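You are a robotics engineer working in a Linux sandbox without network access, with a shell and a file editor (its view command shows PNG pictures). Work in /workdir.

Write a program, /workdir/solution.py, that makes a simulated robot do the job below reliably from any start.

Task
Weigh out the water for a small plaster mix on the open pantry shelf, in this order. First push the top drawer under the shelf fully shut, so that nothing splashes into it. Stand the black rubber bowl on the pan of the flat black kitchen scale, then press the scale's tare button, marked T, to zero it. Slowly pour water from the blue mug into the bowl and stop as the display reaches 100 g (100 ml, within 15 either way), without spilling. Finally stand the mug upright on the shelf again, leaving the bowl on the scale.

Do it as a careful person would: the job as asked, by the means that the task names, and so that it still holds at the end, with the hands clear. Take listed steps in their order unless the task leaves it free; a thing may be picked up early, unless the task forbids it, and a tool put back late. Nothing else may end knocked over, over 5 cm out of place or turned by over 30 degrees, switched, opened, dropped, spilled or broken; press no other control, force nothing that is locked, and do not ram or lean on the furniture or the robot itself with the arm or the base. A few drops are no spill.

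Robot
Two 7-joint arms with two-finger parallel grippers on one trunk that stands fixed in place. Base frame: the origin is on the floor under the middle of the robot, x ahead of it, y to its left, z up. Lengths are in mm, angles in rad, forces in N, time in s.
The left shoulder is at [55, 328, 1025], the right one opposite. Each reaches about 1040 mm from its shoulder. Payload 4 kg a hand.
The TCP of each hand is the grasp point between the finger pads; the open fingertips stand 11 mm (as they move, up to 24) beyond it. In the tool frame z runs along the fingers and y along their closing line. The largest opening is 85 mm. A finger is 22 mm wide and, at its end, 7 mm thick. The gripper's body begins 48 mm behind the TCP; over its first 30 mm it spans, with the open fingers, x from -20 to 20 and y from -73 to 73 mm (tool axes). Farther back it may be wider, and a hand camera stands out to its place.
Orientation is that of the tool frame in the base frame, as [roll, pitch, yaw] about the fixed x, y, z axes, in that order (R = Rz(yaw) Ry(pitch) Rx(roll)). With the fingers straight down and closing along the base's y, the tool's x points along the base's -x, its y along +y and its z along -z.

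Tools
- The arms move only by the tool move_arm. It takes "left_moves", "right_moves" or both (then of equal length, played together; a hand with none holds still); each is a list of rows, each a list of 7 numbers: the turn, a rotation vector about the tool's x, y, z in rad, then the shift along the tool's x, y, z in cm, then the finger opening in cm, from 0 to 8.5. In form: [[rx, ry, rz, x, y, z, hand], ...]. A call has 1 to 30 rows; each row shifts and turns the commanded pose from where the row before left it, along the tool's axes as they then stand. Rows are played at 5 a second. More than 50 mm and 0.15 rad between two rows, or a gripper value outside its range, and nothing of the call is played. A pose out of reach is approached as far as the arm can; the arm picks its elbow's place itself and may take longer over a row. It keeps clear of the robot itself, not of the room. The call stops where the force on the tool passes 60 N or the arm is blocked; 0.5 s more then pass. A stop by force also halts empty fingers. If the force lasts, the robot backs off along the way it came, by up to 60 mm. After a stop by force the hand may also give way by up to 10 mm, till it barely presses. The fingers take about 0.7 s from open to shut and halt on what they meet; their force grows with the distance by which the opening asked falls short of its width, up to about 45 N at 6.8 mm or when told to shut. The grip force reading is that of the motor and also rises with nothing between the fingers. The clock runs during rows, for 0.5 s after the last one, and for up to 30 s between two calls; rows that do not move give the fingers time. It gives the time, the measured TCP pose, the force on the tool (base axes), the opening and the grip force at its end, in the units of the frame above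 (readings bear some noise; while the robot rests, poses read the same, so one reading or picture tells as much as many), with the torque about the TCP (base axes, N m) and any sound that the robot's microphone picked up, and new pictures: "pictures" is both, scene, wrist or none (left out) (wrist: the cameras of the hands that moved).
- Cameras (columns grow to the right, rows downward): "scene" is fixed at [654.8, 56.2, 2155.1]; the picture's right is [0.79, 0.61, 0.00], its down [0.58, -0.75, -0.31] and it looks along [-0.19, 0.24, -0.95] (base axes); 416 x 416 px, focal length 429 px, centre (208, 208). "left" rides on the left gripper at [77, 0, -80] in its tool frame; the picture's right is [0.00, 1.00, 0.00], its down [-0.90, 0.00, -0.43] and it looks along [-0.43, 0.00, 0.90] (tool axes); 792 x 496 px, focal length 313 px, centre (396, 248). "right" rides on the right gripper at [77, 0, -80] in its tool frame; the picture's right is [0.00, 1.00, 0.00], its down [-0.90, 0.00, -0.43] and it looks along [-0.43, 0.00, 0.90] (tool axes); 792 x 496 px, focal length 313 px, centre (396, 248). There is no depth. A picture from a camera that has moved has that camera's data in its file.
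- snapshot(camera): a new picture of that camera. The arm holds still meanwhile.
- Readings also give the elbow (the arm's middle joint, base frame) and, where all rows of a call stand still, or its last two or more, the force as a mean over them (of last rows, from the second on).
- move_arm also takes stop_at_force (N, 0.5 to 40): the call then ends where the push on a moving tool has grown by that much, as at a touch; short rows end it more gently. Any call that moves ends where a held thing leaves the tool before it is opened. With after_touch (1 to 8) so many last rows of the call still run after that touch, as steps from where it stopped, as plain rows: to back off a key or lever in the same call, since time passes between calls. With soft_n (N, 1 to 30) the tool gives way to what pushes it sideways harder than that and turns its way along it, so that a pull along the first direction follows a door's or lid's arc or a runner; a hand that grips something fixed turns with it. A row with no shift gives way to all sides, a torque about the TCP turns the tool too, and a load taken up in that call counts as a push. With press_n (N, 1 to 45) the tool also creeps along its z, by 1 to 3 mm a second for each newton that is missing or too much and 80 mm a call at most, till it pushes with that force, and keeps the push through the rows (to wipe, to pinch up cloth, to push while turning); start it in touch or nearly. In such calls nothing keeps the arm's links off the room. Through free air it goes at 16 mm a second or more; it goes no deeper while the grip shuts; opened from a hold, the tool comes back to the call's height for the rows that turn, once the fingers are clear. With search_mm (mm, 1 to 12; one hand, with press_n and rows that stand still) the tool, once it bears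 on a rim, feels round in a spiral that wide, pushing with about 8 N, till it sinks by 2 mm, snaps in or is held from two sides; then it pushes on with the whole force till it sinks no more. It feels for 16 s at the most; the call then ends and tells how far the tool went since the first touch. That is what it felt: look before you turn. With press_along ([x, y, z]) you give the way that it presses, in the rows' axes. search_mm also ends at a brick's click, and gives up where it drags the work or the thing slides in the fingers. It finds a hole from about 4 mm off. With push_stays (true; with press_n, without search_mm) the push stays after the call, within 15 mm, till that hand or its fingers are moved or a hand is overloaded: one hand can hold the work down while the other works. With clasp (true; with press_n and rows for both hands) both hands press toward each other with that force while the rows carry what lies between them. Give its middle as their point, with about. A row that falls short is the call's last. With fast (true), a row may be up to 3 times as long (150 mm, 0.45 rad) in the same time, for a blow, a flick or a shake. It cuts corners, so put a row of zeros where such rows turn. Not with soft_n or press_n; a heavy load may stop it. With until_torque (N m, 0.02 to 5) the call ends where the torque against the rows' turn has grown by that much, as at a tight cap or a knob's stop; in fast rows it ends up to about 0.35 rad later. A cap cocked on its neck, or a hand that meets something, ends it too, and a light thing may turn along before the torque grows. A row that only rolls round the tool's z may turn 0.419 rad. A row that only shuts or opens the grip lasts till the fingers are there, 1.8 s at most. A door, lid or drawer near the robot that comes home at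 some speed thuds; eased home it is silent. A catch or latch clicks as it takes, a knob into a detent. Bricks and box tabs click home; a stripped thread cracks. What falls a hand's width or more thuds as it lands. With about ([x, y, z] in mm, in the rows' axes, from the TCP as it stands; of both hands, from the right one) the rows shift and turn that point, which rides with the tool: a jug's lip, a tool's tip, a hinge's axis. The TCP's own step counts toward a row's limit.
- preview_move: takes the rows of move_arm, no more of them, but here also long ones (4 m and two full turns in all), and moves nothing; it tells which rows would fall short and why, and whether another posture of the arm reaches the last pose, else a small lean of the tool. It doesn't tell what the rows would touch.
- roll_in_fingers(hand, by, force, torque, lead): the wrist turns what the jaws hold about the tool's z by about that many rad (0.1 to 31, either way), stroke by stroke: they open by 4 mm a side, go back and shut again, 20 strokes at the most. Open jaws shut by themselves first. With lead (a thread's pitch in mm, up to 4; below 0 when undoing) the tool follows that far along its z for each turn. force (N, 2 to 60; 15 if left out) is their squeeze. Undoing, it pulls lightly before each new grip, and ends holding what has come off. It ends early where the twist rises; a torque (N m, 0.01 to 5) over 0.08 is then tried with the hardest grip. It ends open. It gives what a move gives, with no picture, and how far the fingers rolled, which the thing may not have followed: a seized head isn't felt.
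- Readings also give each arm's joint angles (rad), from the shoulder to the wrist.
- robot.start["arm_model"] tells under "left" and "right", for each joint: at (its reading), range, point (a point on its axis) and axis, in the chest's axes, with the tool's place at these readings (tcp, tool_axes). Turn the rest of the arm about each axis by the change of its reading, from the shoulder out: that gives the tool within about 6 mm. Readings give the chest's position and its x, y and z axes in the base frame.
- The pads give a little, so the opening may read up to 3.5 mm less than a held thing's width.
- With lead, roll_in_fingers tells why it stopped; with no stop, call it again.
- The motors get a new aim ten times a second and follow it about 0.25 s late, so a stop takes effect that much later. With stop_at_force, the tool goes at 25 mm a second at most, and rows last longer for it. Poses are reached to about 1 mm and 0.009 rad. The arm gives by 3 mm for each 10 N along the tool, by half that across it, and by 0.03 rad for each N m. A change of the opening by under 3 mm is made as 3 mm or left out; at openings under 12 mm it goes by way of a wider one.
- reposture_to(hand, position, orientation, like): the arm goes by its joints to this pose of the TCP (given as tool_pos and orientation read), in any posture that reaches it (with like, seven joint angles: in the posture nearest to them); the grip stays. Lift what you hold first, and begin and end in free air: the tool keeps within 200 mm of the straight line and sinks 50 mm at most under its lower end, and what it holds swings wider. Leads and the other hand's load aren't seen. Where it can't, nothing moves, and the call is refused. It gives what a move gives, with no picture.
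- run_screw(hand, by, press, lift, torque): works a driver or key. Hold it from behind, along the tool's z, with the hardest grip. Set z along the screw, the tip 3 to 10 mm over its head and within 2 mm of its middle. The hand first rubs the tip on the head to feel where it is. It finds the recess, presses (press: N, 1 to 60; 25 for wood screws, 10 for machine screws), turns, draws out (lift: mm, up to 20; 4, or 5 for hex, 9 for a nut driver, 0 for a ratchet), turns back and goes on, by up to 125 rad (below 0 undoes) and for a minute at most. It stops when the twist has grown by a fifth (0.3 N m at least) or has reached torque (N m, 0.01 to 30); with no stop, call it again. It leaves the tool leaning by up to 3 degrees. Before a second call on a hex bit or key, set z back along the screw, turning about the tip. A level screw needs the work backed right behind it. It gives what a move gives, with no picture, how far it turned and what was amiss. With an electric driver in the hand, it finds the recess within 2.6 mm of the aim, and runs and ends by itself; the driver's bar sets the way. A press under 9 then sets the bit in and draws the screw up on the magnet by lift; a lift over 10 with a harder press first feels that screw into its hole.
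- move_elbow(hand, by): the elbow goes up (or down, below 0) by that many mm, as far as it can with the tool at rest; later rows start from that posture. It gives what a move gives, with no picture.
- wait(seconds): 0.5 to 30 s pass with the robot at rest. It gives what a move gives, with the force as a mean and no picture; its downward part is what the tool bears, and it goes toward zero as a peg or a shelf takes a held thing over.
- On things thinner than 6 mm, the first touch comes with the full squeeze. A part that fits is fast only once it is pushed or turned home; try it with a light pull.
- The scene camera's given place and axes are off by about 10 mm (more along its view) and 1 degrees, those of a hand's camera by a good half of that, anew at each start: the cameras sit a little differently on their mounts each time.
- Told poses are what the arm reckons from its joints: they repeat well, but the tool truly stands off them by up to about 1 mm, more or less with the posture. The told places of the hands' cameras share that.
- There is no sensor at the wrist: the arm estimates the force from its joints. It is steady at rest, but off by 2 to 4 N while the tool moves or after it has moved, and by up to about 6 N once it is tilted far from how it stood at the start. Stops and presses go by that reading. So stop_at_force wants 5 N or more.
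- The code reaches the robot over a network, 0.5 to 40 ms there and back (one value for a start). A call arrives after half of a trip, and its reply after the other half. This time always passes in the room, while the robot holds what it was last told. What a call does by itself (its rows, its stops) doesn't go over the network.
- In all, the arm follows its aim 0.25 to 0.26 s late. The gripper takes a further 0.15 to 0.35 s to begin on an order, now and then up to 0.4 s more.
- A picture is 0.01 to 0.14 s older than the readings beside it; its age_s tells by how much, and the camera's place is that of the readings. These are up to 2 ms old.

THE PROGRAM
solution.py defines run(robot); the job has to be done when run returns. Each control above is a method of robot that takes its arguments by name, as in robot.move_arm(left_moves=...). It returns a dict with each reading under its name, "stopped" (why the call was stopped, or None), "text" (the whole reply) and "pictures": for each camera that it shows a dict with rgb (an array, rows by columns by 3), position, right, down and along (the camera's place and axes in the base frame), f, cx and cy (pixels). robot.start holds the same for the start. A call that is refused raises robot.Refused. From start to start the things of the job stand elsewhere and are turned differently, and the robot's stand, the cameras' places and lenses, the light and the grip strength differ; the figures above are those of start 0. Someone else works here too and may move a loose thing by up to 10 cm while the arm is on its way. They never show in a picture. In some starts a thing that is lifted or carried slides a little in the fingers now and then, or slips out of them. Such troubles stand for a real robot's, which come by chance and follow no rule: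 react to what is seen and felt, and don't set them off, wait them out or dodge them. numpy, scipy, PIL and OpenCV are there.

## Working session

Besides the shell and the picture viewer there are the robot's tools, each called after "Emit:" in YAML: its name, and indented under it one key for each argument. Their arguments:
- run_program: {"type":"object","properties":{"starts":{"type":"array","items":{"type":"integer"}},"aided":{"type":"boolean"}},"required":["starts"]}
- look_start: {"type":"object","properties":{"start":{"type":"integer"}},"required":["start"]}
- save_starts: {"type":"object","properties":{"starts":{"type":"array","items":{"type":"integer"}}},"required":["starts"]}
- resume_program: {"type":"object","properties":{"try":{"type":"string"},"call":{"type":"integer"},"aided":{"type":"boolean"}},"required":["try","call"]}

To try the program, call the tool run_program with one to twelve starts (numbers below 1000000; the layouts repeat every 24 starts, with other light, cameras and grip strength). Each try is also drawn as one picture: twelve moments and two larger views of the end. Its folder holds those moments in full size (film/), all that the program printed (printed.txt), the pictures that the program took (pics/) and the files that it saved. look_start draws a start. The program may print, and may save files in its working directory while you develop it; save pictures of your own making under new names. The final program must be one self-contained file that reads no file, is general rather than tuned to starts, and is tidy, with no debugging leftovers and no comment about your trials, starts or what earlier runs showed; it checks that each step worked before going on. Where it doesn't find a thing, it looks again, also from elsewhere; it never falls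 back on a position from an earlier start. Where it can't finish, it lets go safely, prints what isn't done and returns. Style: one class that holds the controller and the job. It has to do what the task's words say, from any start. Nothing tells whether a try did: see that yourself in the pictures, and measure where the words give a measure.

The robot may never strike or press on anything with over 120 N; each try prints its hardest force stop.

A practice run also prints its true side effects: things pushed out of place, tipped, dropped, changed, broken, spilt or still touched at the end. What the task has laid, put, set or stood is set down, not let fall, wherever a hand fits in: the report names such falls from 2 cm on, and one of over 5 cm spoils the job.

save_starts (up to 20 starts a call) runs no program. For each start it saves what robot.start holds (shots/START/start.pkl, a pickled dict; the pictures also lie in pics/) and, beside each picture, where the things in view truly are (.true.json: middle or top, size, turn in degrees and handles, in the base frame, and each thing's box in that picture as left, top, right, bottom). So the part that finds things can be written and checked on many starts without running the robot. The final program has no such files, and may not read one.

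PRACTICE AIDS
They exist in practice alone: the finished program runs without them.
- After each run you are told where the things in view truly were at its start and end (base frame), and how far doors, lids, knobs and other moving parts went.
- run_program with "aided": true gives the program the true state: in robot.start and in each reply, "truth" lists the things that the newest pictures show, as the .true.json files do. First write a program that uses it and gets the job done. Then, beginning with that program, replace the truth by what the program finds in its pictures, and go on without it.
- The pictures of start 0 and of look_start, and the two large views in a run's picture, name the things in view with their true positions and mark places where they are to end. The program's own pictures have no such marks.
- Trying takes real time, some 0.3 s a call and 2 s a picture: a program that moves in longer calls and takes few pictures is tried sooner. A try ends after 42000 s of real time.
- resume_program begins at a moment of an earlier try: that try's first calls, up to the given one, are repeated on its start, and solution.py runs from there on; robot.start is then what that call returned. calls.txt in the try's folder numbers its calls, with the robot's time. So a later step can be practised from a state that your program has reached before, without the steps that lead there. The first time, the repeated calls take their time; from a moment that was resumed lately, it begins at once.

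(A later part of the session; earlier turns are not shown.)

```bash
cd /workdir; cat dev/seq.py
```

```text
    # ---- Handling things ----

    def reach(self, plan, what):
        """Brings the hand to the beginning of a plan's way."""
        if plan is None:
            raise RuntimeError(f"no way to {what}")
        self.swing(plan.hand, plan.track[0])
        self.go(plan.hand, plan.way[0])

    def park(self, hand):
        """Takes an arm out of the other's way and out of the fixed camera's sight of the shelf."""
        plan = self.choose(self.park_ways, [hand], keep=30)
        if plan is None:
            raise RuntimeError(f"no place to park the {hand} arm")
        self.swing(hand, plan.track[0])
        self.parked.add(hand)

    def close_in(self, plan, ways_for, name, opening, point=(0, 0, 0), suits=None):
        """Brings the hand to just before a point on a thing, following it if it is moved meanwhile."""
        self.reach(plan, f"the {name}")
        hand = plan.hand
        self.grip(hand, opening)
        for _ in range(3):
            self.inspect(hand, name)
            plan = self.choose(ways_for, [hand], from_here=True, suits=suits)
            if plan is None:
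                break
            self.go(hand, plan.way[0])
            self.exits[hand] = plan.way[:1]
            if self.feel(hand, plan.way[1], 12, step=10):
                break
            before = self.things[name]
            self.inspect(hand, name)
            shift = carry(self.things[name], [point])[0] - carry(before, [point])[0]
            if np.linalg.norm(shift) < 9 and np.linalg.norm(turn_of(np.linalg.inv(before) @ self.things[name])) < 0.2:
                plan.way[1:4] = frame(shift) @ plan.way[1:4]
                self.go(hand, plan.way[1])
                self.exits[hand] = plan.way[1::-1]
                return plan
            self.go(hand, *self.exits.pop(hand))
        raise RuntimeError(f"can't close in on the {name} from here")

    def take(self, plan, name, grip):
        """Goes on to the plan's grip and shuts the fingers on the vessel."""
        hand, home = plan.hand, self.things[name]
        if self.feel(hand, plan.way[2], 10, step=8):
            raise RuntimeError(f"the fingers ran against the {name}")
        if not grip.least < self.grip(hand, 0) < grip.most:
            self.grip(hand, grip.opening)
            raise RuntimeError(f"the fingers missed the {name}")
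        hold = np.linalg.inv(home) @ plan.way[2]
        self.load = SimpleNamespace(hand=hand, name=name, grip=grip, hold=hold, trail=[home], headroom=0.0)
        self.seen_from[name] = 600.0

    def load_pose(self):
        return self.command[self.load.hand] @ np.linalg.inv(self.load.hold)

    def move_load(self, *poses, step=12.0):
        """Takes the held vessel through poses of its own."""
        self.go(self.load.hand, *(np.array(poses) @ self.load.hold), step=step, turn=0.05)
        self.things[self.load.name] = poses[-1]

    def lift_load(self, *poses):
        """Lifts the held vessel gently and carries it on, noting the way back."""
        for pose in poses:
            self.move_load(pose, step=5.0 if len(self.load.trail) == 1 else 12.0)
            self.load.trail.append(pose)

    def gauge(self):
        """Sees how the mug lies in the fingers. Returns how far it has slid."""
        load = self.load
        tool, slides = self.pose(load.hand), np.arange(-14, 15, 2)
        view = self.look(load.hand, settle=False)
        before = tool @ np.linalg.inv(load.hold)
        poses = tool @ shifts(slides, [0], slides) @ np.linalg.inv(load.hold)
        scores = self.match(view, self.feature(view, "mug"), "mug", poses, 1.5) - distance(poses, before) / 130
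        mug, share = self.align(view, "mug", poses[scores.argmax()], (4, 2, 4, 0, 0, 0), tool, reach=4)
        if share < 0.15:
            return 0.0
        load.hold = np.linalg.inv(mug) @ tool
        return distance(mug, before)

    def set_down(self, spot):
        """Lowers the held vessel till it stands, lets go, and sees that it is there."""
        hand, name, grip = self.load.hand, self.load.name, self.load.grip
        self.move_load(along(Z, 15) @ spot)
        goal = along(Z, -30) @ spot @ self.load.hold
        for _ in range(4):
            height = self.load_pose()[2, 3]
            if not self.feel(hand, goal, 6, step=3) or self.load_pose()[2, 3] < spot[2, 3] + 4:
                break
            if height - self.load_pose()[2, 3] < 1.5:
                break
        self.things[name] = self.settled(name, self.load_pose()[None])[0]
        self.load = None
        self.exits[hand] = self.approach(self.command[hand][None], grip)[0, 1::-1]
        self.grip(hand, grip.opening)
        if grip is CLASP:
            # A finger that rose at once could hook the handle.
            self.go(hand, along(Z, -5) @ self.command[hand] @ along(Z, -12))
        self.back_off(hand)
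        self.inspect(hand, name)

    def put_back(self):
        """Stands the held vessel where it was taken from."""
        load = self.load
        if self.state[load.hand + "_grip_width"] < load.grip.least:
            self.load, self.exits[load.hand] = None, ()
            return
        if load.grip is CLASP and self.tilt() > 10 * DEG:
            self.tilt_to(0.0, 2 * DEG)
        if self.other(load.hand) in self.exits:
            self.back_off(self.other(load.hand))
        for pose in load.trail[:0:-1]:
            self.move_load(pose)
            if load.grip is CLASP:
                self.gauge()
        self.set_down(load.trail[0])

    def back_off(self, hand):
        """Leaves the way the hand came, or straight up, and opens it."""
        exits = self.exits.pop(hand, ())
        self.go(hand, *(exits if len(exits) else [self.lifted(self.command[hand])]), step=15)
        if self.opening[hand] != WIDE:
            self.grip(hand, WIDE)

    def withdraw(self):
        """Puts back whatever is held and parks both hands."""
        if self.load:
            self.put_back()
        busy = [hand for hand in HANDS if hand not in self.parked]
        for hand in busy:
            self.back_off(hand)
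        for hand in busy:
            self.park(hand)

    # ---- Finding the things ----

    def look_round(self):
        """Views of the whole shelf from the hands."""
        views = []
        for hand in HANDS:
            plan = self.choose(self.lookout_ways, [hand])
            if plan:
                self.reach(plan, "a lookout")
                views.append(self.look(hand))
                self.park(hand)
        return views

    def look_down(self):
        """A view from the fixed camera, whose place is corrected by where it sees the bay."""
        view = self.look("scene")
        bay = self.find_bay(view)
        if bay is not None:
            self.remount(view, bay, self.things["bay"])
        return view

    def get_bearings(self):
        """Calibrates the hands' cameras and finds the bay roughly."""
        views = {camera: self.view(camera, picture) for camera, picture in self.state["pictures"].items()}
        bay = self.find_bay(views["scene"])
        for hand in HANDS:
            self.calibrate(views[hand])
        for hand in HANDS:
            self.go(hand, self.lifted(self.command[hand], 50))
            if bay is None:
                self.go(hand, along(Z, 150) @ self.command[hand] @ about(Y, -35 * DEG))
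                bay = self.find_bay(self.look(hand))
        if bay is None:
            raise RuntimeError("the pantry shelf is not to be seen")
        self.things["bay"] = upright(bay)

    def measure_bay(self):
        """Places the bay exactly, and sees how far the drawer may stand out."""
        views = self.look_round()
        bays = [bay for bay in map(self.find_bay, views) if bay is not None]
        if not bays:
            raise RuntimeError("the hands don't see the pantry shelf")
        self.things["bay"], self.wall_doubt = upright(np.mean(bays, 0)), 0.0
        for view in views + [self.look_down()]:
            self.bound_drawer(view)

    def survey(self):
        """Finds the loose things from the fixed camera, and from the hands those that don't show there."""
        view = self.look_down()
        self.missing = {name for name in LOOSE if not self.locate(view, name, 0.2 if name == "mug" else 0.4, np.inf)}
        for view in self.look_round() if self.missing else ():
            self.missing -= {name for name in LOOSE if name in self.missing and self.locate(view, name, 0.4, np.inf)}
        if self.missing:
            raise RuntimeError("not to be found: " + ", ".join(self.missing))

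    # ---- The steps of the job ----

    def shut_drawer(self):
        """Pushes the drawer till it clicks home or takes a firm push there. Its stop also places the bay."""
        plan = self.choose(self.drawer_ways)
        self.reach(plan, "the drawer")
        hand, (ready, home), inward = plan.hand, plan.way, self.things["bay"][:3, 1]
        self.grip(hand, 0)
        self.exits[hand] = [ready]
        for force in (12, 12, 20, 20, 30, 40, 40, 40):
            stopped = self.feel(hand, along(inward, 38) @ home, force, step=5)
            short = (place_of(home) - place_of(self.pose(hand))) @ inward
            if not stopped:
                raise RuntimeError("the fingers missed the drawer")
            if short < 23 and (self.clicked or force == 40):
                self.shut, self.rail = True, RAIL_SHUT
                self.things["bay"] = along(inward, -short) @ self.things["bay"]
                return
        raise RuntimeError("the drawer does not go in")

    def bowl_on_pan(self, slack=0.0):
        """Whether the bowl stands near the pan's middle; with water in it, it is moved less readily."""
        return distance(self.things["bowl"], self.things["scale"] @ frame(PAN)) < (30 if self.grams else 16) + slack

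    def place_bowl(self):
        """Takes the bowl by its rim and stands it on the pan."""
        plan = self.close_in(self.choose(self.bowl_ways), self.bowl_ways, "bowl", PINCH.opening)
        if self.bowl_on_pan():
            return
        self.take(plan, "bowl", PINCH)
        self.tared = self.grams > 0
        self.lift_load(*(plan.way[3:5] @ np.linalg.inv(self.load.hold)))
        self.locate(self.look(plan.hand), "scale")
        self.set_down(frame(carry(self.things["scale"], [PAN])[0], turn_of(plan.settings[0])))

    def tare(self):
        """Presses the button no harder than it takes to click, and reads the display."""
        plan = self.close_in(self.choose(self.tare_ways), self.tare_ways, "scale", 0, BUTTON)
        if not self.bowl_on_pan(slack=5):
            return
        for force in (8, 14, 22, 40):
            self.feel(plan.hand, along(Z, -0.3 * force) @ plan.way[2], force, step=2)
            clicked = self.clicked
            self.go(plan.hand, plan.way[1])
            if clicked:
                break
        self.back_off(plan.hand)
        grams = self.read(self.inspect(plan.hand, "scale"))
        self.tared = clicked if grams is None else grams == 0
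        if not self.tared:
            raise RuntimeError("the scale is not zeroed")

    def plan_watch(self, plan, from_here=False):
        """A plan for the free hand to see the display all through a pour, or None.

        from_here is for when the mug is over the bowl and no longer needs room to get there.
        """
        way = plan.way[None, 4 if from_here else 3:]
        track = self.postures(plan.hand, way, from_here)[1][0] if from_here else plan.track
        home = self.load.trail[0] if self.load else self.things["mug"]
        mugs = fill(way)[0, ::2] @ np.linalg.inv(plan.way[2]) @ home
        middles = carry(mugs, [(0, 0, 25), (0, 0, 70), (55, 0, 55)]).reshape(-1, 3)
        busy = np.vstack([self.body_balls(plan.hand, track[::3]),
                          np.column_stack([middles, np.tile([48, 48, 30], len(mugs))])])
        ways_for = partial(self.watch_ways, busy=busy, from_here=from_here)
        return self.choose(ways_for, [self.other(plan.hand)], from_here, keep=40)

    def plan_pour(self):
        return self.choose(self.pour_ways, suits=self.plan_watch)

    def eases_pouring(self, plan):
        """Whether the mug can be poured from once a plan has moved it."""
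        mug, self.things["mug"] = self.things["mug"], plan.settings[0]
        pour = self.plan_pour()
        self.things["mug"] = mug
        return pour is not None

    def shift_mug(self):
        """Stands the mug elsewhere, turned so that it can be taken for pouring."""
        for grip in (CLASP, PINCH):
            ways_for = partial(self.mug_ways, grip=grip)
            plan = self.choose(ways_for)
            if plan:
                break
        plan = self.close_in(plan, ways_for, "mug", grip.opening, suits=self.eases_pouring)
        self.take(plan, "mug", grip)
        self.lift_load(*(plan.way[3:5] @ np.linalg.inv(self.load.hold)))
        self.set_down(plan.settings[0])

    def weigh(self, eye, likely):
        """Reads the display. If the mug has slid or the figure jumps, it may lean on the bowl and is raised first."""
        for retry in range(3):
            grams = self.read(self.look(eye, settle=False), likely)
            jumped = not retry and (grams is None or abs(grams - likely) >= 30)
            if self.gauge() > 5 or jumped:
                self.load.headroom = min(self.load.headroom + 10, 20)
                self.tilt_to(self.tilt(), 2 * DEG)
                self.locate(self.look(eye, settle=False), "bowl", 0.5)
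            elif grams is not None:
                return grams
        raise RuntimeError("the display can't be read")

    def tilt(self):
        """How far the held mug leans from upright."""
        return np.arccos(min(1, self.load_pose()[2, 2]))

    def tilt_to(self, tilt, pace):
        """Tilts the mug over the bowl, by at most this angle in each row."""
        load = self.load
        tilts = np.linspace(self.tilt(), tilt, int(abs(tilt - self.tilt()) / pace) + 2)[1:]
        poses = self.pour_poses(load.hold[None], load.aside, load.heading[None], tilts)[0][0]
        self.move_load(*(along(Z, load.headroom) @ poses))

    def trickle(self, eye):
        """Tilts the mug step by step, each step worth fewer grams, till the display reaches the mark."""
        while self.grams < TARGET_GRAMS:
            tilt = self.tilt()
            self.dry = tilt > 95 * DEG
            if self.dry:
                raise RuntimeError("the mug has run dry")
            grams_per_rad = min((WALLS["mug"][1] - WALLS["mug"][3]) ** 3 * np.pi / 1000 / np.cos(tilt) ** 2, 370)
            more = np.clip(0.6 * (TARGET_GRAMS - self.grams) + 2, 6, 17) / grams_per_rad
            self.tilt_to(tilt + more, more / 3.5)
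            self.grams = max(self.grams, self.weigh(eye, self.grams + more * grams_per_rad * (self.grams > 0)))

    def bring_over(self, plan):
        """Carries the mug from the shelf to just above where the plan begins to tilt it."""
        home = self.load.trail[0]
        goal = along(Z, 15) @ plan.way[4] @ np.linalg.inv(plan.way[2]) @ home
        self.lift_load(along(Z, 15) @ home)
        self.gauge()
        low = self.choose(partial(self.carry_ways, goal=goal), [plan.hand], from_here=True)
        poses = low.way[1:] @ np.linalg.inv(self.load.hold) if low else [upright(home, goal[2, 3]), goal]
        for pose in poses:
            self.lift_load(pose)
            self.gauge()

    def check_scale(self, eye):
        """Sees that the bowl is on the pan and that the display shows no more than what was poured."""
        grams = self.read(self.inspect(eye, "scale"), self.grams)
        if grams is None or not self.bowl_on_pan(slack=5):
            raise RuntimeError("the scale is not ready for pouring")
        if grams and not self.grams:
            self.tared = False
            raise RuntimeError("the scale is not zeroed")
        self.grams = grams

    def pour(self):
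        """Pours with one hand while the other's camera watches the display. Ends holding the mug."""
        plan = self.plan_pour()
        if plan is None:
            return self.shift_mug()
        plan = self.close_in(plan, self.pour_ways, "mug", WIDE, suits=self.plan_watch)
        self.take(plan, "mug", CLASP)
        self.load.aside, self.load.heading = plan.settings
        watch = self.plan_watch(plan)
        self.reach(watch, "watch the display")
        eye = watch.hand
        self.go(eye, watch.way[1])
        self.exits[eye] = watch.way[:1]
        self.check_scale(eye)
        if self.grams < ENOUGH_GRAMS:
            self.bring_over(plan)
            closer = self.plan_watch(plan, from_here=True) if watch.settings[0] > 300 else None
            if closer:
                self.exits[eye] = watch.way[::-1]
                self.go(eye, closer.way[1], step=20)
            self.check_scale(eye)
            self.tilt_to(12 * DEG, 2 * DEG)
        while self.grams < ENOUGH_GRAMS:
            self.trickle(eye)
            self.tilt_to(self.tilt() - 14 * DEG, 2 * DEG)
            self.state = self.robot.wait(seconds=2)
            self.grams = self.weigh(eye, self.grams)
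        self.poured = True

    def undone(self):
        """The steps that remain, in their order."""
        placed = not self.missing & {"bowl", "scale"} and self.bowl_on_pan()
        stands = not self.load and "mug" not in self.missing and not on_scale(self.things["mug"])
        steps = [(self.shut, "shut the drawer", self.shut_drawer),
                 (placed, "stand the bowl on the scale", self.place_bowl),
                 (self.tared, "tare the scale", self.tare),
                 (self.poured, "pour 100 g of water", self.pour),
                 (stands, "stand the mug on the shelf", self.shift_mug)]
        return {what: step for done, what, step in steps if not done}

    def attempt(self, *actions):
        """Does the actions in turn. Tells whether all went well."""
        try:
            for action in actions:
                action()
        except (RuntimeError, self.robot.Refused) as error:
            print("setback:", error)
            self.setbacks += 1
            return False
        return True

    def run(self):
        """Round by round: clears the hands, looks at the shelf and does the first step that remains."""
        if self.attempt(self.get_bearings):
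            for _ in range(ROUNDS):
                if self.wall_doubt and not self.attempt(self.withdraw, self.measure_bay):
                    continue
                if self.attempt(self.withdraw, self.survey):
                    steps = list(self.undone().values())
                    if not steps or self.dry:
                        break
                    self.attempt(steps[0])
            self.attempt(self.withdraw)
        for what in self.undone():
            print("not done:", what)
        print(f"the display last showed {self.grams} g")


def run(robot):
    WaterWeigher(robot).run()
```

```bash
cd /workdir; cat dev/see.py; sed -n 268,290p dev/core.py
```

```text
    # ---- Seeing ----

    def view(self, camera, picture):
        """A picture as how dark and how blue each pixel is, with what the robot itself hides."""
        rgb = cv2.GaussianBlur(np.float32(picture["rgb"]), (0, 0), 0.7)
        rgb /= np.float32(np.median(rgb[rgb.sum(2) >= np.median(rgb.sum(2))] + 1, axis=0))
        axes = np.transpose([picture["right"], picture["down"], picture["along"]])
        view = SimpleNamespace(
            camera=camera, told=frame(picture["position"], Rotation.from_matrix(axes).as_rotvec()),
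            f=picture["f"], centre=np.float32([picture["cx"], picture["cy"]]) - 0.5,
            dark=-np.log(rgb.mean(2) + 0.07), blue=np.log((rgb[..., 2] + 0.2) / (rgb[..., 0] + 0.2)), robot=[])
        for hand in HANDS:
            balls = self.hand_balls(self.state[hand + "_grip_width"])
            doubt = 20 if camera == "scene" else 3
            balls = np.column_stack([carry(self.pose(hand), balls[:, :3]), balls[:, 3] + doubt])
            view.robot += [balls[k:k + 8:2] for k in range(32) if k % 4 < 2] + [balls[36:37 if hand == camera else 39]]
            if hand != camera:
                view.robot += [balls[k:k + 2] for k in range(39, len(balls) - 1)]
                view.robot += list(self.body_balls(hand, self.joints(hand)[None])[:7, None] + (0, 0, 0, 15))
        return view

    def eye(self, view):
        """The camera's corrected pose."""
        return view.told @ self.mount[view.camera]

    @staticmethod
    def project(view, points):
        """Pixels of points in the camera's frame, and the pixels per mm there."""
        size = np.float32(view.f) / np.where(points[..., 2:] > 20, points[..., 2:], np.float32(np.nan))
        return view.centre + size * points[..., :2], size

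    def feature(self, view, name):
        """The image in which a thing stands out, blank where something else is in the way."""
        image = view.blue.clip(0, 0.8) if name == "mug" else view.dark.copy()
        held = name == "mug" and self.load and self.load.hand == view.camera
        shapes = [] if name == "pads" or held else list(view.robot)
        for other in HIDDEN_BY.get(name, ()):
            if other in self.things:
                balls = self.vessel_balls(other) if other in WALLS else np.insert(
                    np.transpose(choices((-65, 65), (-90, 90), (5,))), 3, 22, 1)
                shapes.append(np.column_stack([carry(self.things[other], balls[:, :3]), balls[:, 3] + 5]))
        for balls in shapes:
            middle, size = self.project(view, carry(np.linalg.inv(self.eye(view)), balls[:, :3]))
            rim = (middle[:, None] + (size * balls[:, 3:])[:, None] * ring(1.1, 0, 12)[:, :2]).reshape(-1, 2)
            rim = rim[np.isfinite(rim[:, 0])]
            if len(rim):
                cv2.fillConvexPoly(image, cv2.convexHull(np.int32(rim)), np.nan)
        return image

    def outline(self, name, eyes):
        """The edges that a thing shows to eyes (n, 3) in its frame; each has the thing on its left."""
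        if name == "pads":
            pad = np.concatenate([strokes(np.linspace(start, end, count)) for start, end, count in PAD_EDGES])
            return np.concatenate([pad, pad[:, ::-1] * (1, -1, 1)])[None]
        if name == "bay":
            x, y = SHELF_HALF
            lines = [np.linspace((-x + 30, y, 0), (x - 30, y, 0), 19)]
            lines += [np.linspace((side, -y + 20, 0), (side, y - 30, 0), 11) for side in (-x, x)]
            lines += [np.linspace((side, y, 30), (side, y, 330), 6) for side in (-x, x)]
            return both_ways(np.concatenate([strokes(line) for line in lines]))[None]
        if name == "display":
            return rectangle(*DISPLAY_SIZE, 2, 8)[None, :, ::-1]
        if name == "scale":
            width, depth, height = SCALE_SIZE
            corners = arc(14, 0, np.zeros(1))[0, 1::3]
            corners += np.sign(corners.mean(1, keepdims=True)) * (width / 2 - 14, depth / 2 - 14, 0)
            sides = np.concatenate([rectangle(width, depth, 14, 10), corners])
            outward = np.cross(sides[:, 1] - sides[:, 0], Z)
            facing = ((eyes[:, None] - sides[:, 0]) * outward).sum(2) > 0
            sides = sides + np.where(facing, 3, height - 2)[..., None, None] * Z
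            display = rectangle(*DISPLAY_SIZE, 2, 5)[:, ::-1] + DISPLAY
            return np.concatenate([sides, np.broadcast_to(display, (len(eyes), *display.shape))], 1)
        foot, rim, height, half = WALLS.get(name, WALLS["bowl"])
        toward, away = heading_of(eyes), np.hypot(eyes[:, 0], eyes[:, 1]) + 1e-6
        seen = np.arccos(np.minimum(1, (foot + half + (rim - foot) * eyes[:, 2] / height) / away))
        angle = np.radians(np.arange(-175, 180, 10))
        facing = (np.abs(angle) < seen[:, None])[..., None, None]
        lip = arc(rim + 1, height - 1, toward)[:, :, ::-1] if name == "mug" else arc(rim - half, height, toward)
        sides = [strokes(np.linspace(spoke(foot + half, 2, turn), spoke(rim + half, height - 1, turn), 7, axis=1))
                 for turn in (toward + seen, toward - seen)]
        sides = np.concatenate([sides[0], sides[1][:, :, ::-1]], 1)
        parts = [np.where(facing, arc(foot + half, 2, toward), arc(rim + half, height - 1, toward)),
                 np.where(facing, lip, np.nan)[:, 9:-9], np.where(seen[:, None, None, None] > 0.9, sides, np.nan)]
        if name == "edges":
            parts.append(np.where(facing, arc(rim + half, height - 1, toward), np.nan))
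        if name == "mug":
            sight = HANDLE - eyes[:, None]
            nearest = -(HANDLE[:, :2] * sight[..., :2]).sum(2) / (sight[..., :2] ** 2).sum(2)
            within = np.sort((np.array([0, height]) - HANDLE[:, 2:]) / sight[..., 2:])
            passing = HANDLE + sight * np.clip(nearest, within[..., 0], within[..., 1])[..., None]
            free = np.hypot(passing[..., 0], passing[..., 1]) > rim + half
            tube = both_ways(strokes(np.where(free[..., None], HANDLE, np.nan)))
            outward = np.cross(tube[:, :, 1] - tube[:, :, 0], eyes[:, None] - tube[:, :, 0])
            parts.append(tube + 5 * (outward / np.linalg.norm(outward, axis=2, keepdims=True))[:, :, None])
        return np.concatenate(parts, 1)

    def trace(self, view, name, poses):
        """A thing's outline at each pose, in the picture: pixels, outward normals, pixels per mm."""
        local = np.linalg.inv(self.eye(view)) @ poses
        lines = self.outline(name, place_of(np.linalg.inv(local)))
        points = np.float32(carry(local, lines.reshape(len(lines), -1, 3))).reshape(len(poses), -1, 2, 3)
        ends, size = self.project(view, points)
        step = ends[:, :, 1] - ends[:, :, 0]
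        normals = step[..., ::-1] * np.float32([-1, 1]) / (np.linalg.norm(step, axis=2, keepdims=True) + 1e-6)
        return (ends[:, :, 0] + ends[:, :, 1]) / 2, normals, size[:, :, 0], lines

    def match(self, view, image, name, poses, reach):
        """How much of a thing's outline shows within reach (mm) at each pose, less what is missing."""
        scores = []
        for first in range(0, len(poses), 2000):
            middles, normals, size, lines = self.trace(view, name, poses[first:first + 2000])
            out = normals * np.maximum(size * reach, 1.5)
            inside = np.max([sample(image, middles + share * out) for share in (-1, -0.5, 0, 0.5, 1)], 0)
            contrast = (inside - sample(image, middles + 2 * out + normals)) / SOUGHT[name][2]
            scores.append(np.nansum(1.5 * np.clip(contrast, 0, 1) - 0.5, 1) / np.isfinite(lines.sum((2, 3))).sum(1))
        return np.concatenate(scores)

    def search(self, view, name, poses):
        """The best matching pose near any of the poses, and its score."""
        image = self.feature(view, name)
        reach, radius, _ = SOUGHT[name]
        x, y, turn = choices((-1, 0, 1), (-1, 0, 1), (-1, 0, 1) if radius else (0,))
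        for reach in reach * 0.7 ** np.arange(4):
            score = self.match(view, image, name, poses, reach)
            best = np.argsort(-score)[:30]
            steps = along(X, x * reach / 2) @ along(Y, y * reach / 2) @ about(Z, turn * reach / 2 / max(radius, 1))
            found, poses = poses[best[0]], (poses[best, None] @ steps).reshape(-1, 4, 4)
        return found, score.max()

    def align(self, view, name, pose, spread, pivot=None, reach=8.0):
        """Fits a thing's outline to the picture's edges. Returns its pose and the share that fits.

        spread is how far it may shift along and turn about the axes of the pivot, or its own.
        """
        image = self.feature(view, name)
        pivot = pose if pivot is None else pivot
        change, before, after = np.zeros(6), np.linalg.inv(self.eye(view)) @ pivot, np.linalg.inv(pivot) @ pose
        for width in (reach, reach / 2, reach / 4):
            pose = pivot @ frame(*(change * spread).reshape(2, 3)) @ after
            middles, normals, size, lines = (part[0] for part in self.trace(view, name, pose[None]))
            offsets = np.maximum(3, size * width) * np.linspace(-1, 1, 41)
            across = middles[:, None] + offsets[..., None] * normals[:, None]
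            inner, outer = (0 * normals, 14 * size * normals) if name == "bay" else (-normals, normals)
            beside = np.multiply.outer((-1.5, 0, 1.5), normals[:, ::-1] * (1, -1))
            drop = np.mean(sample(image, across + (inner + beside)[:, :, None])
                           - sample(image, across + (outer + beside)[:, :, None]), 0)
            strength = np.nan_to_num(drop).max(1) / SOUGHT[name][2]
            good = (strength > 0.15) & np.isfinite(drop[:, 10:31]).all(1)
            edges = across[np.arange(len(across)), np.nan_to_num(drop).argmax(1)][good]
            points, normals = carry(after, lines[good].mean(1)), normals[good]
            slack = (1.2 if name == "bay" else 0.4) + size[good, 0] * width / 8

            def misses(change):
                pixels = self.project(view, carry(before @ frame(*(change * spread).reshape(2, 3)), points))[0]
                return np.nan_to_num(((pixels - edges) * normals).sum(1)) / slack

            def errors(change):
                miss = misses(change)
                return np.r_[np.sign(miss) * np.sqrt(np.log1p(miss ** 2) * np.minimum(1, strength[good])), change]

            change = least_squares(errors, change, max_nfev=30).x
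        share = np.sum(np.abs(misses(change)) < 2) / np.isfinite(lines.sum((1, 2))).sum()
        return pivot @ frame(*(change * spread).reshape(2, 3)) @ after, share

    def spot(self, view, image, pose, xs, ys):
        """The image on a grid in the xy plane of a frame."""
        points = np.stack([*np.meshgrid(xs, ys), np.zeros((len(ys), len(xs)))], -1)
        return sample(image, self.project(view, carry(np.linalg.inv(self.eye(view)) @ pose, points))[0])

    def look(self, camera, settle=True):
        """A new view; a hand that has just moved is let come to rest first."""
        if settle and camera in HANDS:
            self.state = self.robot.wait(seconds=0.5)
        return self.view(camera, self.robot.snapshot(camera=camera)["pictures"][camera])

    def calibrate(self, view):
        """Finds how a hand's camera sits on its mount from where it sees the open fingers."""
        tool, across = self.pose(view.camera), np.arange(-13, 14, 1.5)
        near = self.eye(view) @ shifts(across, across, np.arange(-25, 26, 2.5)) @ np.linalg.inv(self.eye(view)) @ tool
        pads = self.search(view, "pads", near)[0]
        pivot = pads @ np.linalg.inv(tool) @ self.eye(view)
        pads, share = self.align(view, "pads", pads, (4, 4, 6, .005, .005, .005), pivot, reach=1.6)
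        if share > 0.5:
            self.remount(view, pads, tool)

    def remount(self, view, seen, true):
        """Corrects a camera's place, so that what it saw at one pose lies at another."""
        self.mount[view.camera] = np.linalg.inv(view.told) @ true @ np.linalg.inv(seen) @ self.eye(view)

    def find_bay(self, view):
        """The bay by the shadows in its corners, or None; near where it is known to be, if it is."""
        if "bay" in self.things:
            poses = self.things["bay"] @ shifts(*[np.arange(-50, 51, 25)] * 2)
        else:
            poses = shifts(np.arange(-250, 251, 25), np.arange(650, 1151, 25), [SHELF_HEIGHT])
            poses = (about(Z, np.arange(-162, -17, 3) * DEG)[:, None] @ poses).reshape(-1, 4, 4)
        bay, score = self.search(view, "bay", poses)
        if score < 0.3:
            return None
        if view.camera == "scene":
            return self.align(view, "bay", bay, (8, 8, 8, .008, .008, .008), self.eye(view), reach=20)[0]
        return self.align(view, "bay", bay, (10, 10, 0, 0, 0, .02), reach=20)[0]

    def bound_drawer(self, view):
        """The drawer can't stand out to where the brown floor shows through the plane of its top."""
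        across, depths = np.arange(-350, 351, 10), np.arange(RAIL_SHUT - 300, RAIL_SHUT - 30, 4)
        blue = self.spot(view, view.blue, self.things["bay"] @ along(Z, RAIL_TOP), across, depths)
        floor = np.convolve((blue < -0.12).mean(1) > 0.3, np.ones(7))[:len(depths)] == 7
        self.rail = depths[floor].max(initial=self.rail)

    def settled(self, name, poses):
        """A thing's poses as it rests there: on the shelf, on the scale, or a bowl leaning on the scale's edge."""
        poses = upright(poses)
        if name == "scale" or "scale" not in self.things:
            return poses
        scale, foot, half = self.things["scale"], WALLS[name][0], np.multiply(SCALE_SIZE, 0.5)
        local = carry(np.linalg.inv(scale), place_of(poses)) * (1, 1, 0)
        outward = (local - local.clip(-half, half)) @ scale[:3, :3].T
        away = np.linalg.norm(outward, axis=1)
        lean = np.arctan(SCALE_SIZE[2] / (away + foot)) * ((away > 0) & (away < foot - 6) & (name == "bowl"))
        places = place_of(poses) + np.outer(np.where(away > 0, foot * np.sin(lean), SCALE_SIZE[2]), Z)
        return frame(places, np.cross(Z, outward) * (lean / (away + 1e-9))[:, None]) @ frame(turn=turn_of(poses))

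    def seek(self, view, name, within):
        """The pose at which a loose thing shows best, within some way of where it was, and its score."""
        reach, radius, _ = SOUGHT[name]
        turns = about(Z, np.linspace(0, 2 * np.pi, max(1, int(0.75 * radius / reach) * 4), endpoint=False))
        poses = self.things["bay"] @ shifts(np.arange(-470, 471, 1.4 * reach), np.arange(-250, 221, 1.4 * reach))
        last = self.things.get(name)
        if last is not None:
            poses = poses[distance(poses, last) < within]
        pose, score = self.search(view, name, (self.settled(name, poses)[:, None] @ turns).reshape(-1, 4, 4))
        guesses = [pose]
        if last is not None:
            near, near_score = self.search(view, name, last[None])
            if near_score > score - (0.04 if name == "mug" else 0.15):
                guesses, score = [last, near], near_score
        if score < LEAST_SCORE:
            return pose, score
        spread = (10, 10, 1, .003, .003, 0.2 if radius else 0)
        fits = [self.align(view, name, guess, spread, reach=6) for guess in guesses]
        return max(fits, key=lambda fit: fit[1] - distance(fit[0], guesses[0]) / 200)[0], score

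    def seek_on_scale(self, view, rival, rival_score, within):
        """Black on black, the bowl shows only by faint edges. The better of that and a pose found otherwise.

        Where the bowl last stood, edges that are hidden count mostly in its favour.
        """
        poses = self.things["scale"] @ shifts(np.arange(-84, 85, 3), np.arange(-108, 109, 3), [SCALE_SIZE[2]])
        last = self.things.get("bowl", rival)
        poses = np.concatenate([[rival], poses[distance(poses, last) < within]])
        image = self.feature(view, "bowl")
        middles, normals, size, lines = self.trace(view, "edges", poses)
        out = normals * np.maximum(size * 1.5, 1.2)
        across, lengthwise = (np.abs(sample(image, middles + step) - sample(image, middles - step))
                              for step in (out, out[..., ::-1] * (1, -1)))
        edges, count = np.clip((across - lengthwise) / 0.12, -0.5, 1), np.isfinite(lines.sum((2, 3))).sum(1)
        scores, hidden = np.nansum(edges, 1) / count, 1 - np.isfinite(edges).sum(1) / count
        favour = (0.2 if view.camera == "scene" else 0.05) + 0.7 * hidden
        best = np.argmax(scores + favour * np.clip(1.5 - distance(poses, last) / 10, 0, 1))
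        return poses[best], scores[best] if best or on_scale(rival) else rival_score

    def locate(self, view, name, enough=None, within=170.0):
        """Looks for a loose thing where it was, and wherever it may have gone. Tells whether it was seen.

        enough is the least score; left out, it follows from how much of the thing should be in view.
        A look from farther off than an earlier one counts only where the thing has plainly moved.
        """
        pose, score = self.seek(view, name, within)
        if name == "bowl" and "scale" in self.things:
            pose, score = self.seek_on_scale(view, pose, score, within)
        if score < (enough or np.clip(0.5 * self.shown(view, name), LEAST_SCORE, 0.4)):
            return False
        away = distance(self.eye(view), pose)
        if away < 1.3 * self.seen_from[name] or distance(pose, self.things[name]) > away / 40:
            self.things[name], self.seen_from[name] = self.settled(name, pose[None])[0], away
        return True

    def shown(self, view, name):
        """The share of a thing's outline that should be in view."""
        middles, _, _, lines = self.trace(view, name, self.things[name][None])
        return np.isfinite(sample(self.feature(view, name), middles)).sum() / np.isfinite(lines.sum((2, 3))).sum()

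    def inspect(self, hand, name):
        """Takes a close look at a thing, and notes whatever else shows clearly."""
        view = self.look(hand)
        standing = [other for other in LOOSE if not self.load or other != self.load.name]
        if name not in [other for other in standing if self.locate(view, other, None if other == name else 0.5)]:
            raise RuntimeError(f"the {name} is not where it was")
        return view

    def figures(self, view, display):
        """Every figure that the display may show at this pose, with how well its letters fit."""
        for layout in ("# g", "## g", "### g", "-# g", "-## g"):
            advances = np.array([ADVANCES[kind] for kind in layout])
            size = min(FONT_SIZE / 100, LINE_WIDTH / advances.sum())
            cells = []
            for kind, left, advance in zip(layout, np.cumsum(advances) - advances - advances.sum() / 2, advances):
                if kind != " ":
                    xs, ys = size * (left + np.arange(-4, advance + 2)), size * np.arange(-49, 53)
                    cell = np.nan_to_num(self.spot(view, view.dark, display, xs, ys))
                    cells.append([(cv2.matchTemplate(cell, glyph(letter), cv2.TM_CCOEFF_NORMED).max(), letter)
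                                  for letter in ("0123456789" if kind == "#" else kind)])
            for letters in product(*cells):
                scores, text = zip(*letters)
                figure = "".join(text[:-1])
                if figure in (str(int(figure)), "-0"):
                    yield (min(scores) + sum(scores) / len(scores)) / 2, int(figure)

    def read(self, view, likely=0):
        """The grams that the scale's display shows, or None. In doubt it takes the figure nearer the likely one."""
        known = self.things["scale"] @ frame(DISPLAY)
        found = self.search(view, "display", known @ shifts(*[np.arange(-12, 13, 4)] * 2))[0]
        fitted = [self.align(view, "display", guess, (5, 5, 3, .02, .02, .05), reach=3)[0] for guess in (known, found)]
        readings = [(fit - min(abs(grams - likely) / 1000, 0.08), grams)
                    for display in (known, *fitted) for fit, grams in self.figures(view, display)]
        fit, grams = max(readings)
        return grams if fit > 0.55 else None
        tool = frame(model["tcp"], Rotation.from_matrix(np.transpose(model["tool_axes"])).as_rotvec())
        return link @ tool, np.stack(points, 1), np.stack(axes, 1)

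    def solve(self, hand, joints, goals, rounds):
        """Least joint motion toward the goals, as the arm does it; also how far off it ends (mm)."""
        for left in range(rounds, -1, -1):
            tool, points, axes = self.forward(hand, joints)
            spin = np.cross(tool[:, :3, :3], goals[:, :3, :3], axis=1).sum(2) / 2
            error = np.hstack([(place_of(goals) - place_of(tool)) / 300, spin])
            if not left:
                return joints, np.abs((tool - goals)[:, :3] * [300, 300, 300, 1]).max((1, 2)), points
            jacobian = np.concatenate([np.cross(axes, place_of(tool)[:, None] - points) / 300, axes], 2)
            square = np.swapaxes(jacobian, 1, 2) @ jacobian + 5e-4 * np.eye(6)
            step = (jacobian @ np.linalg.solve(square, error[..., None]))[..., 0]
            step /= np.maximum(1, np.abs(step).max(1, keepdims=True) / 0.5)
            joints = np.clip(joints + step, *self.limits(hand))

    @staticmethod
    def fingertip(opening):
        """How far the fingertips stand beyond the TCP."""
        return 57 * np.sqrt(1 - (opening / 114 - 0.11) ** 2) - 33

    def hand_balls(self, opening):
```

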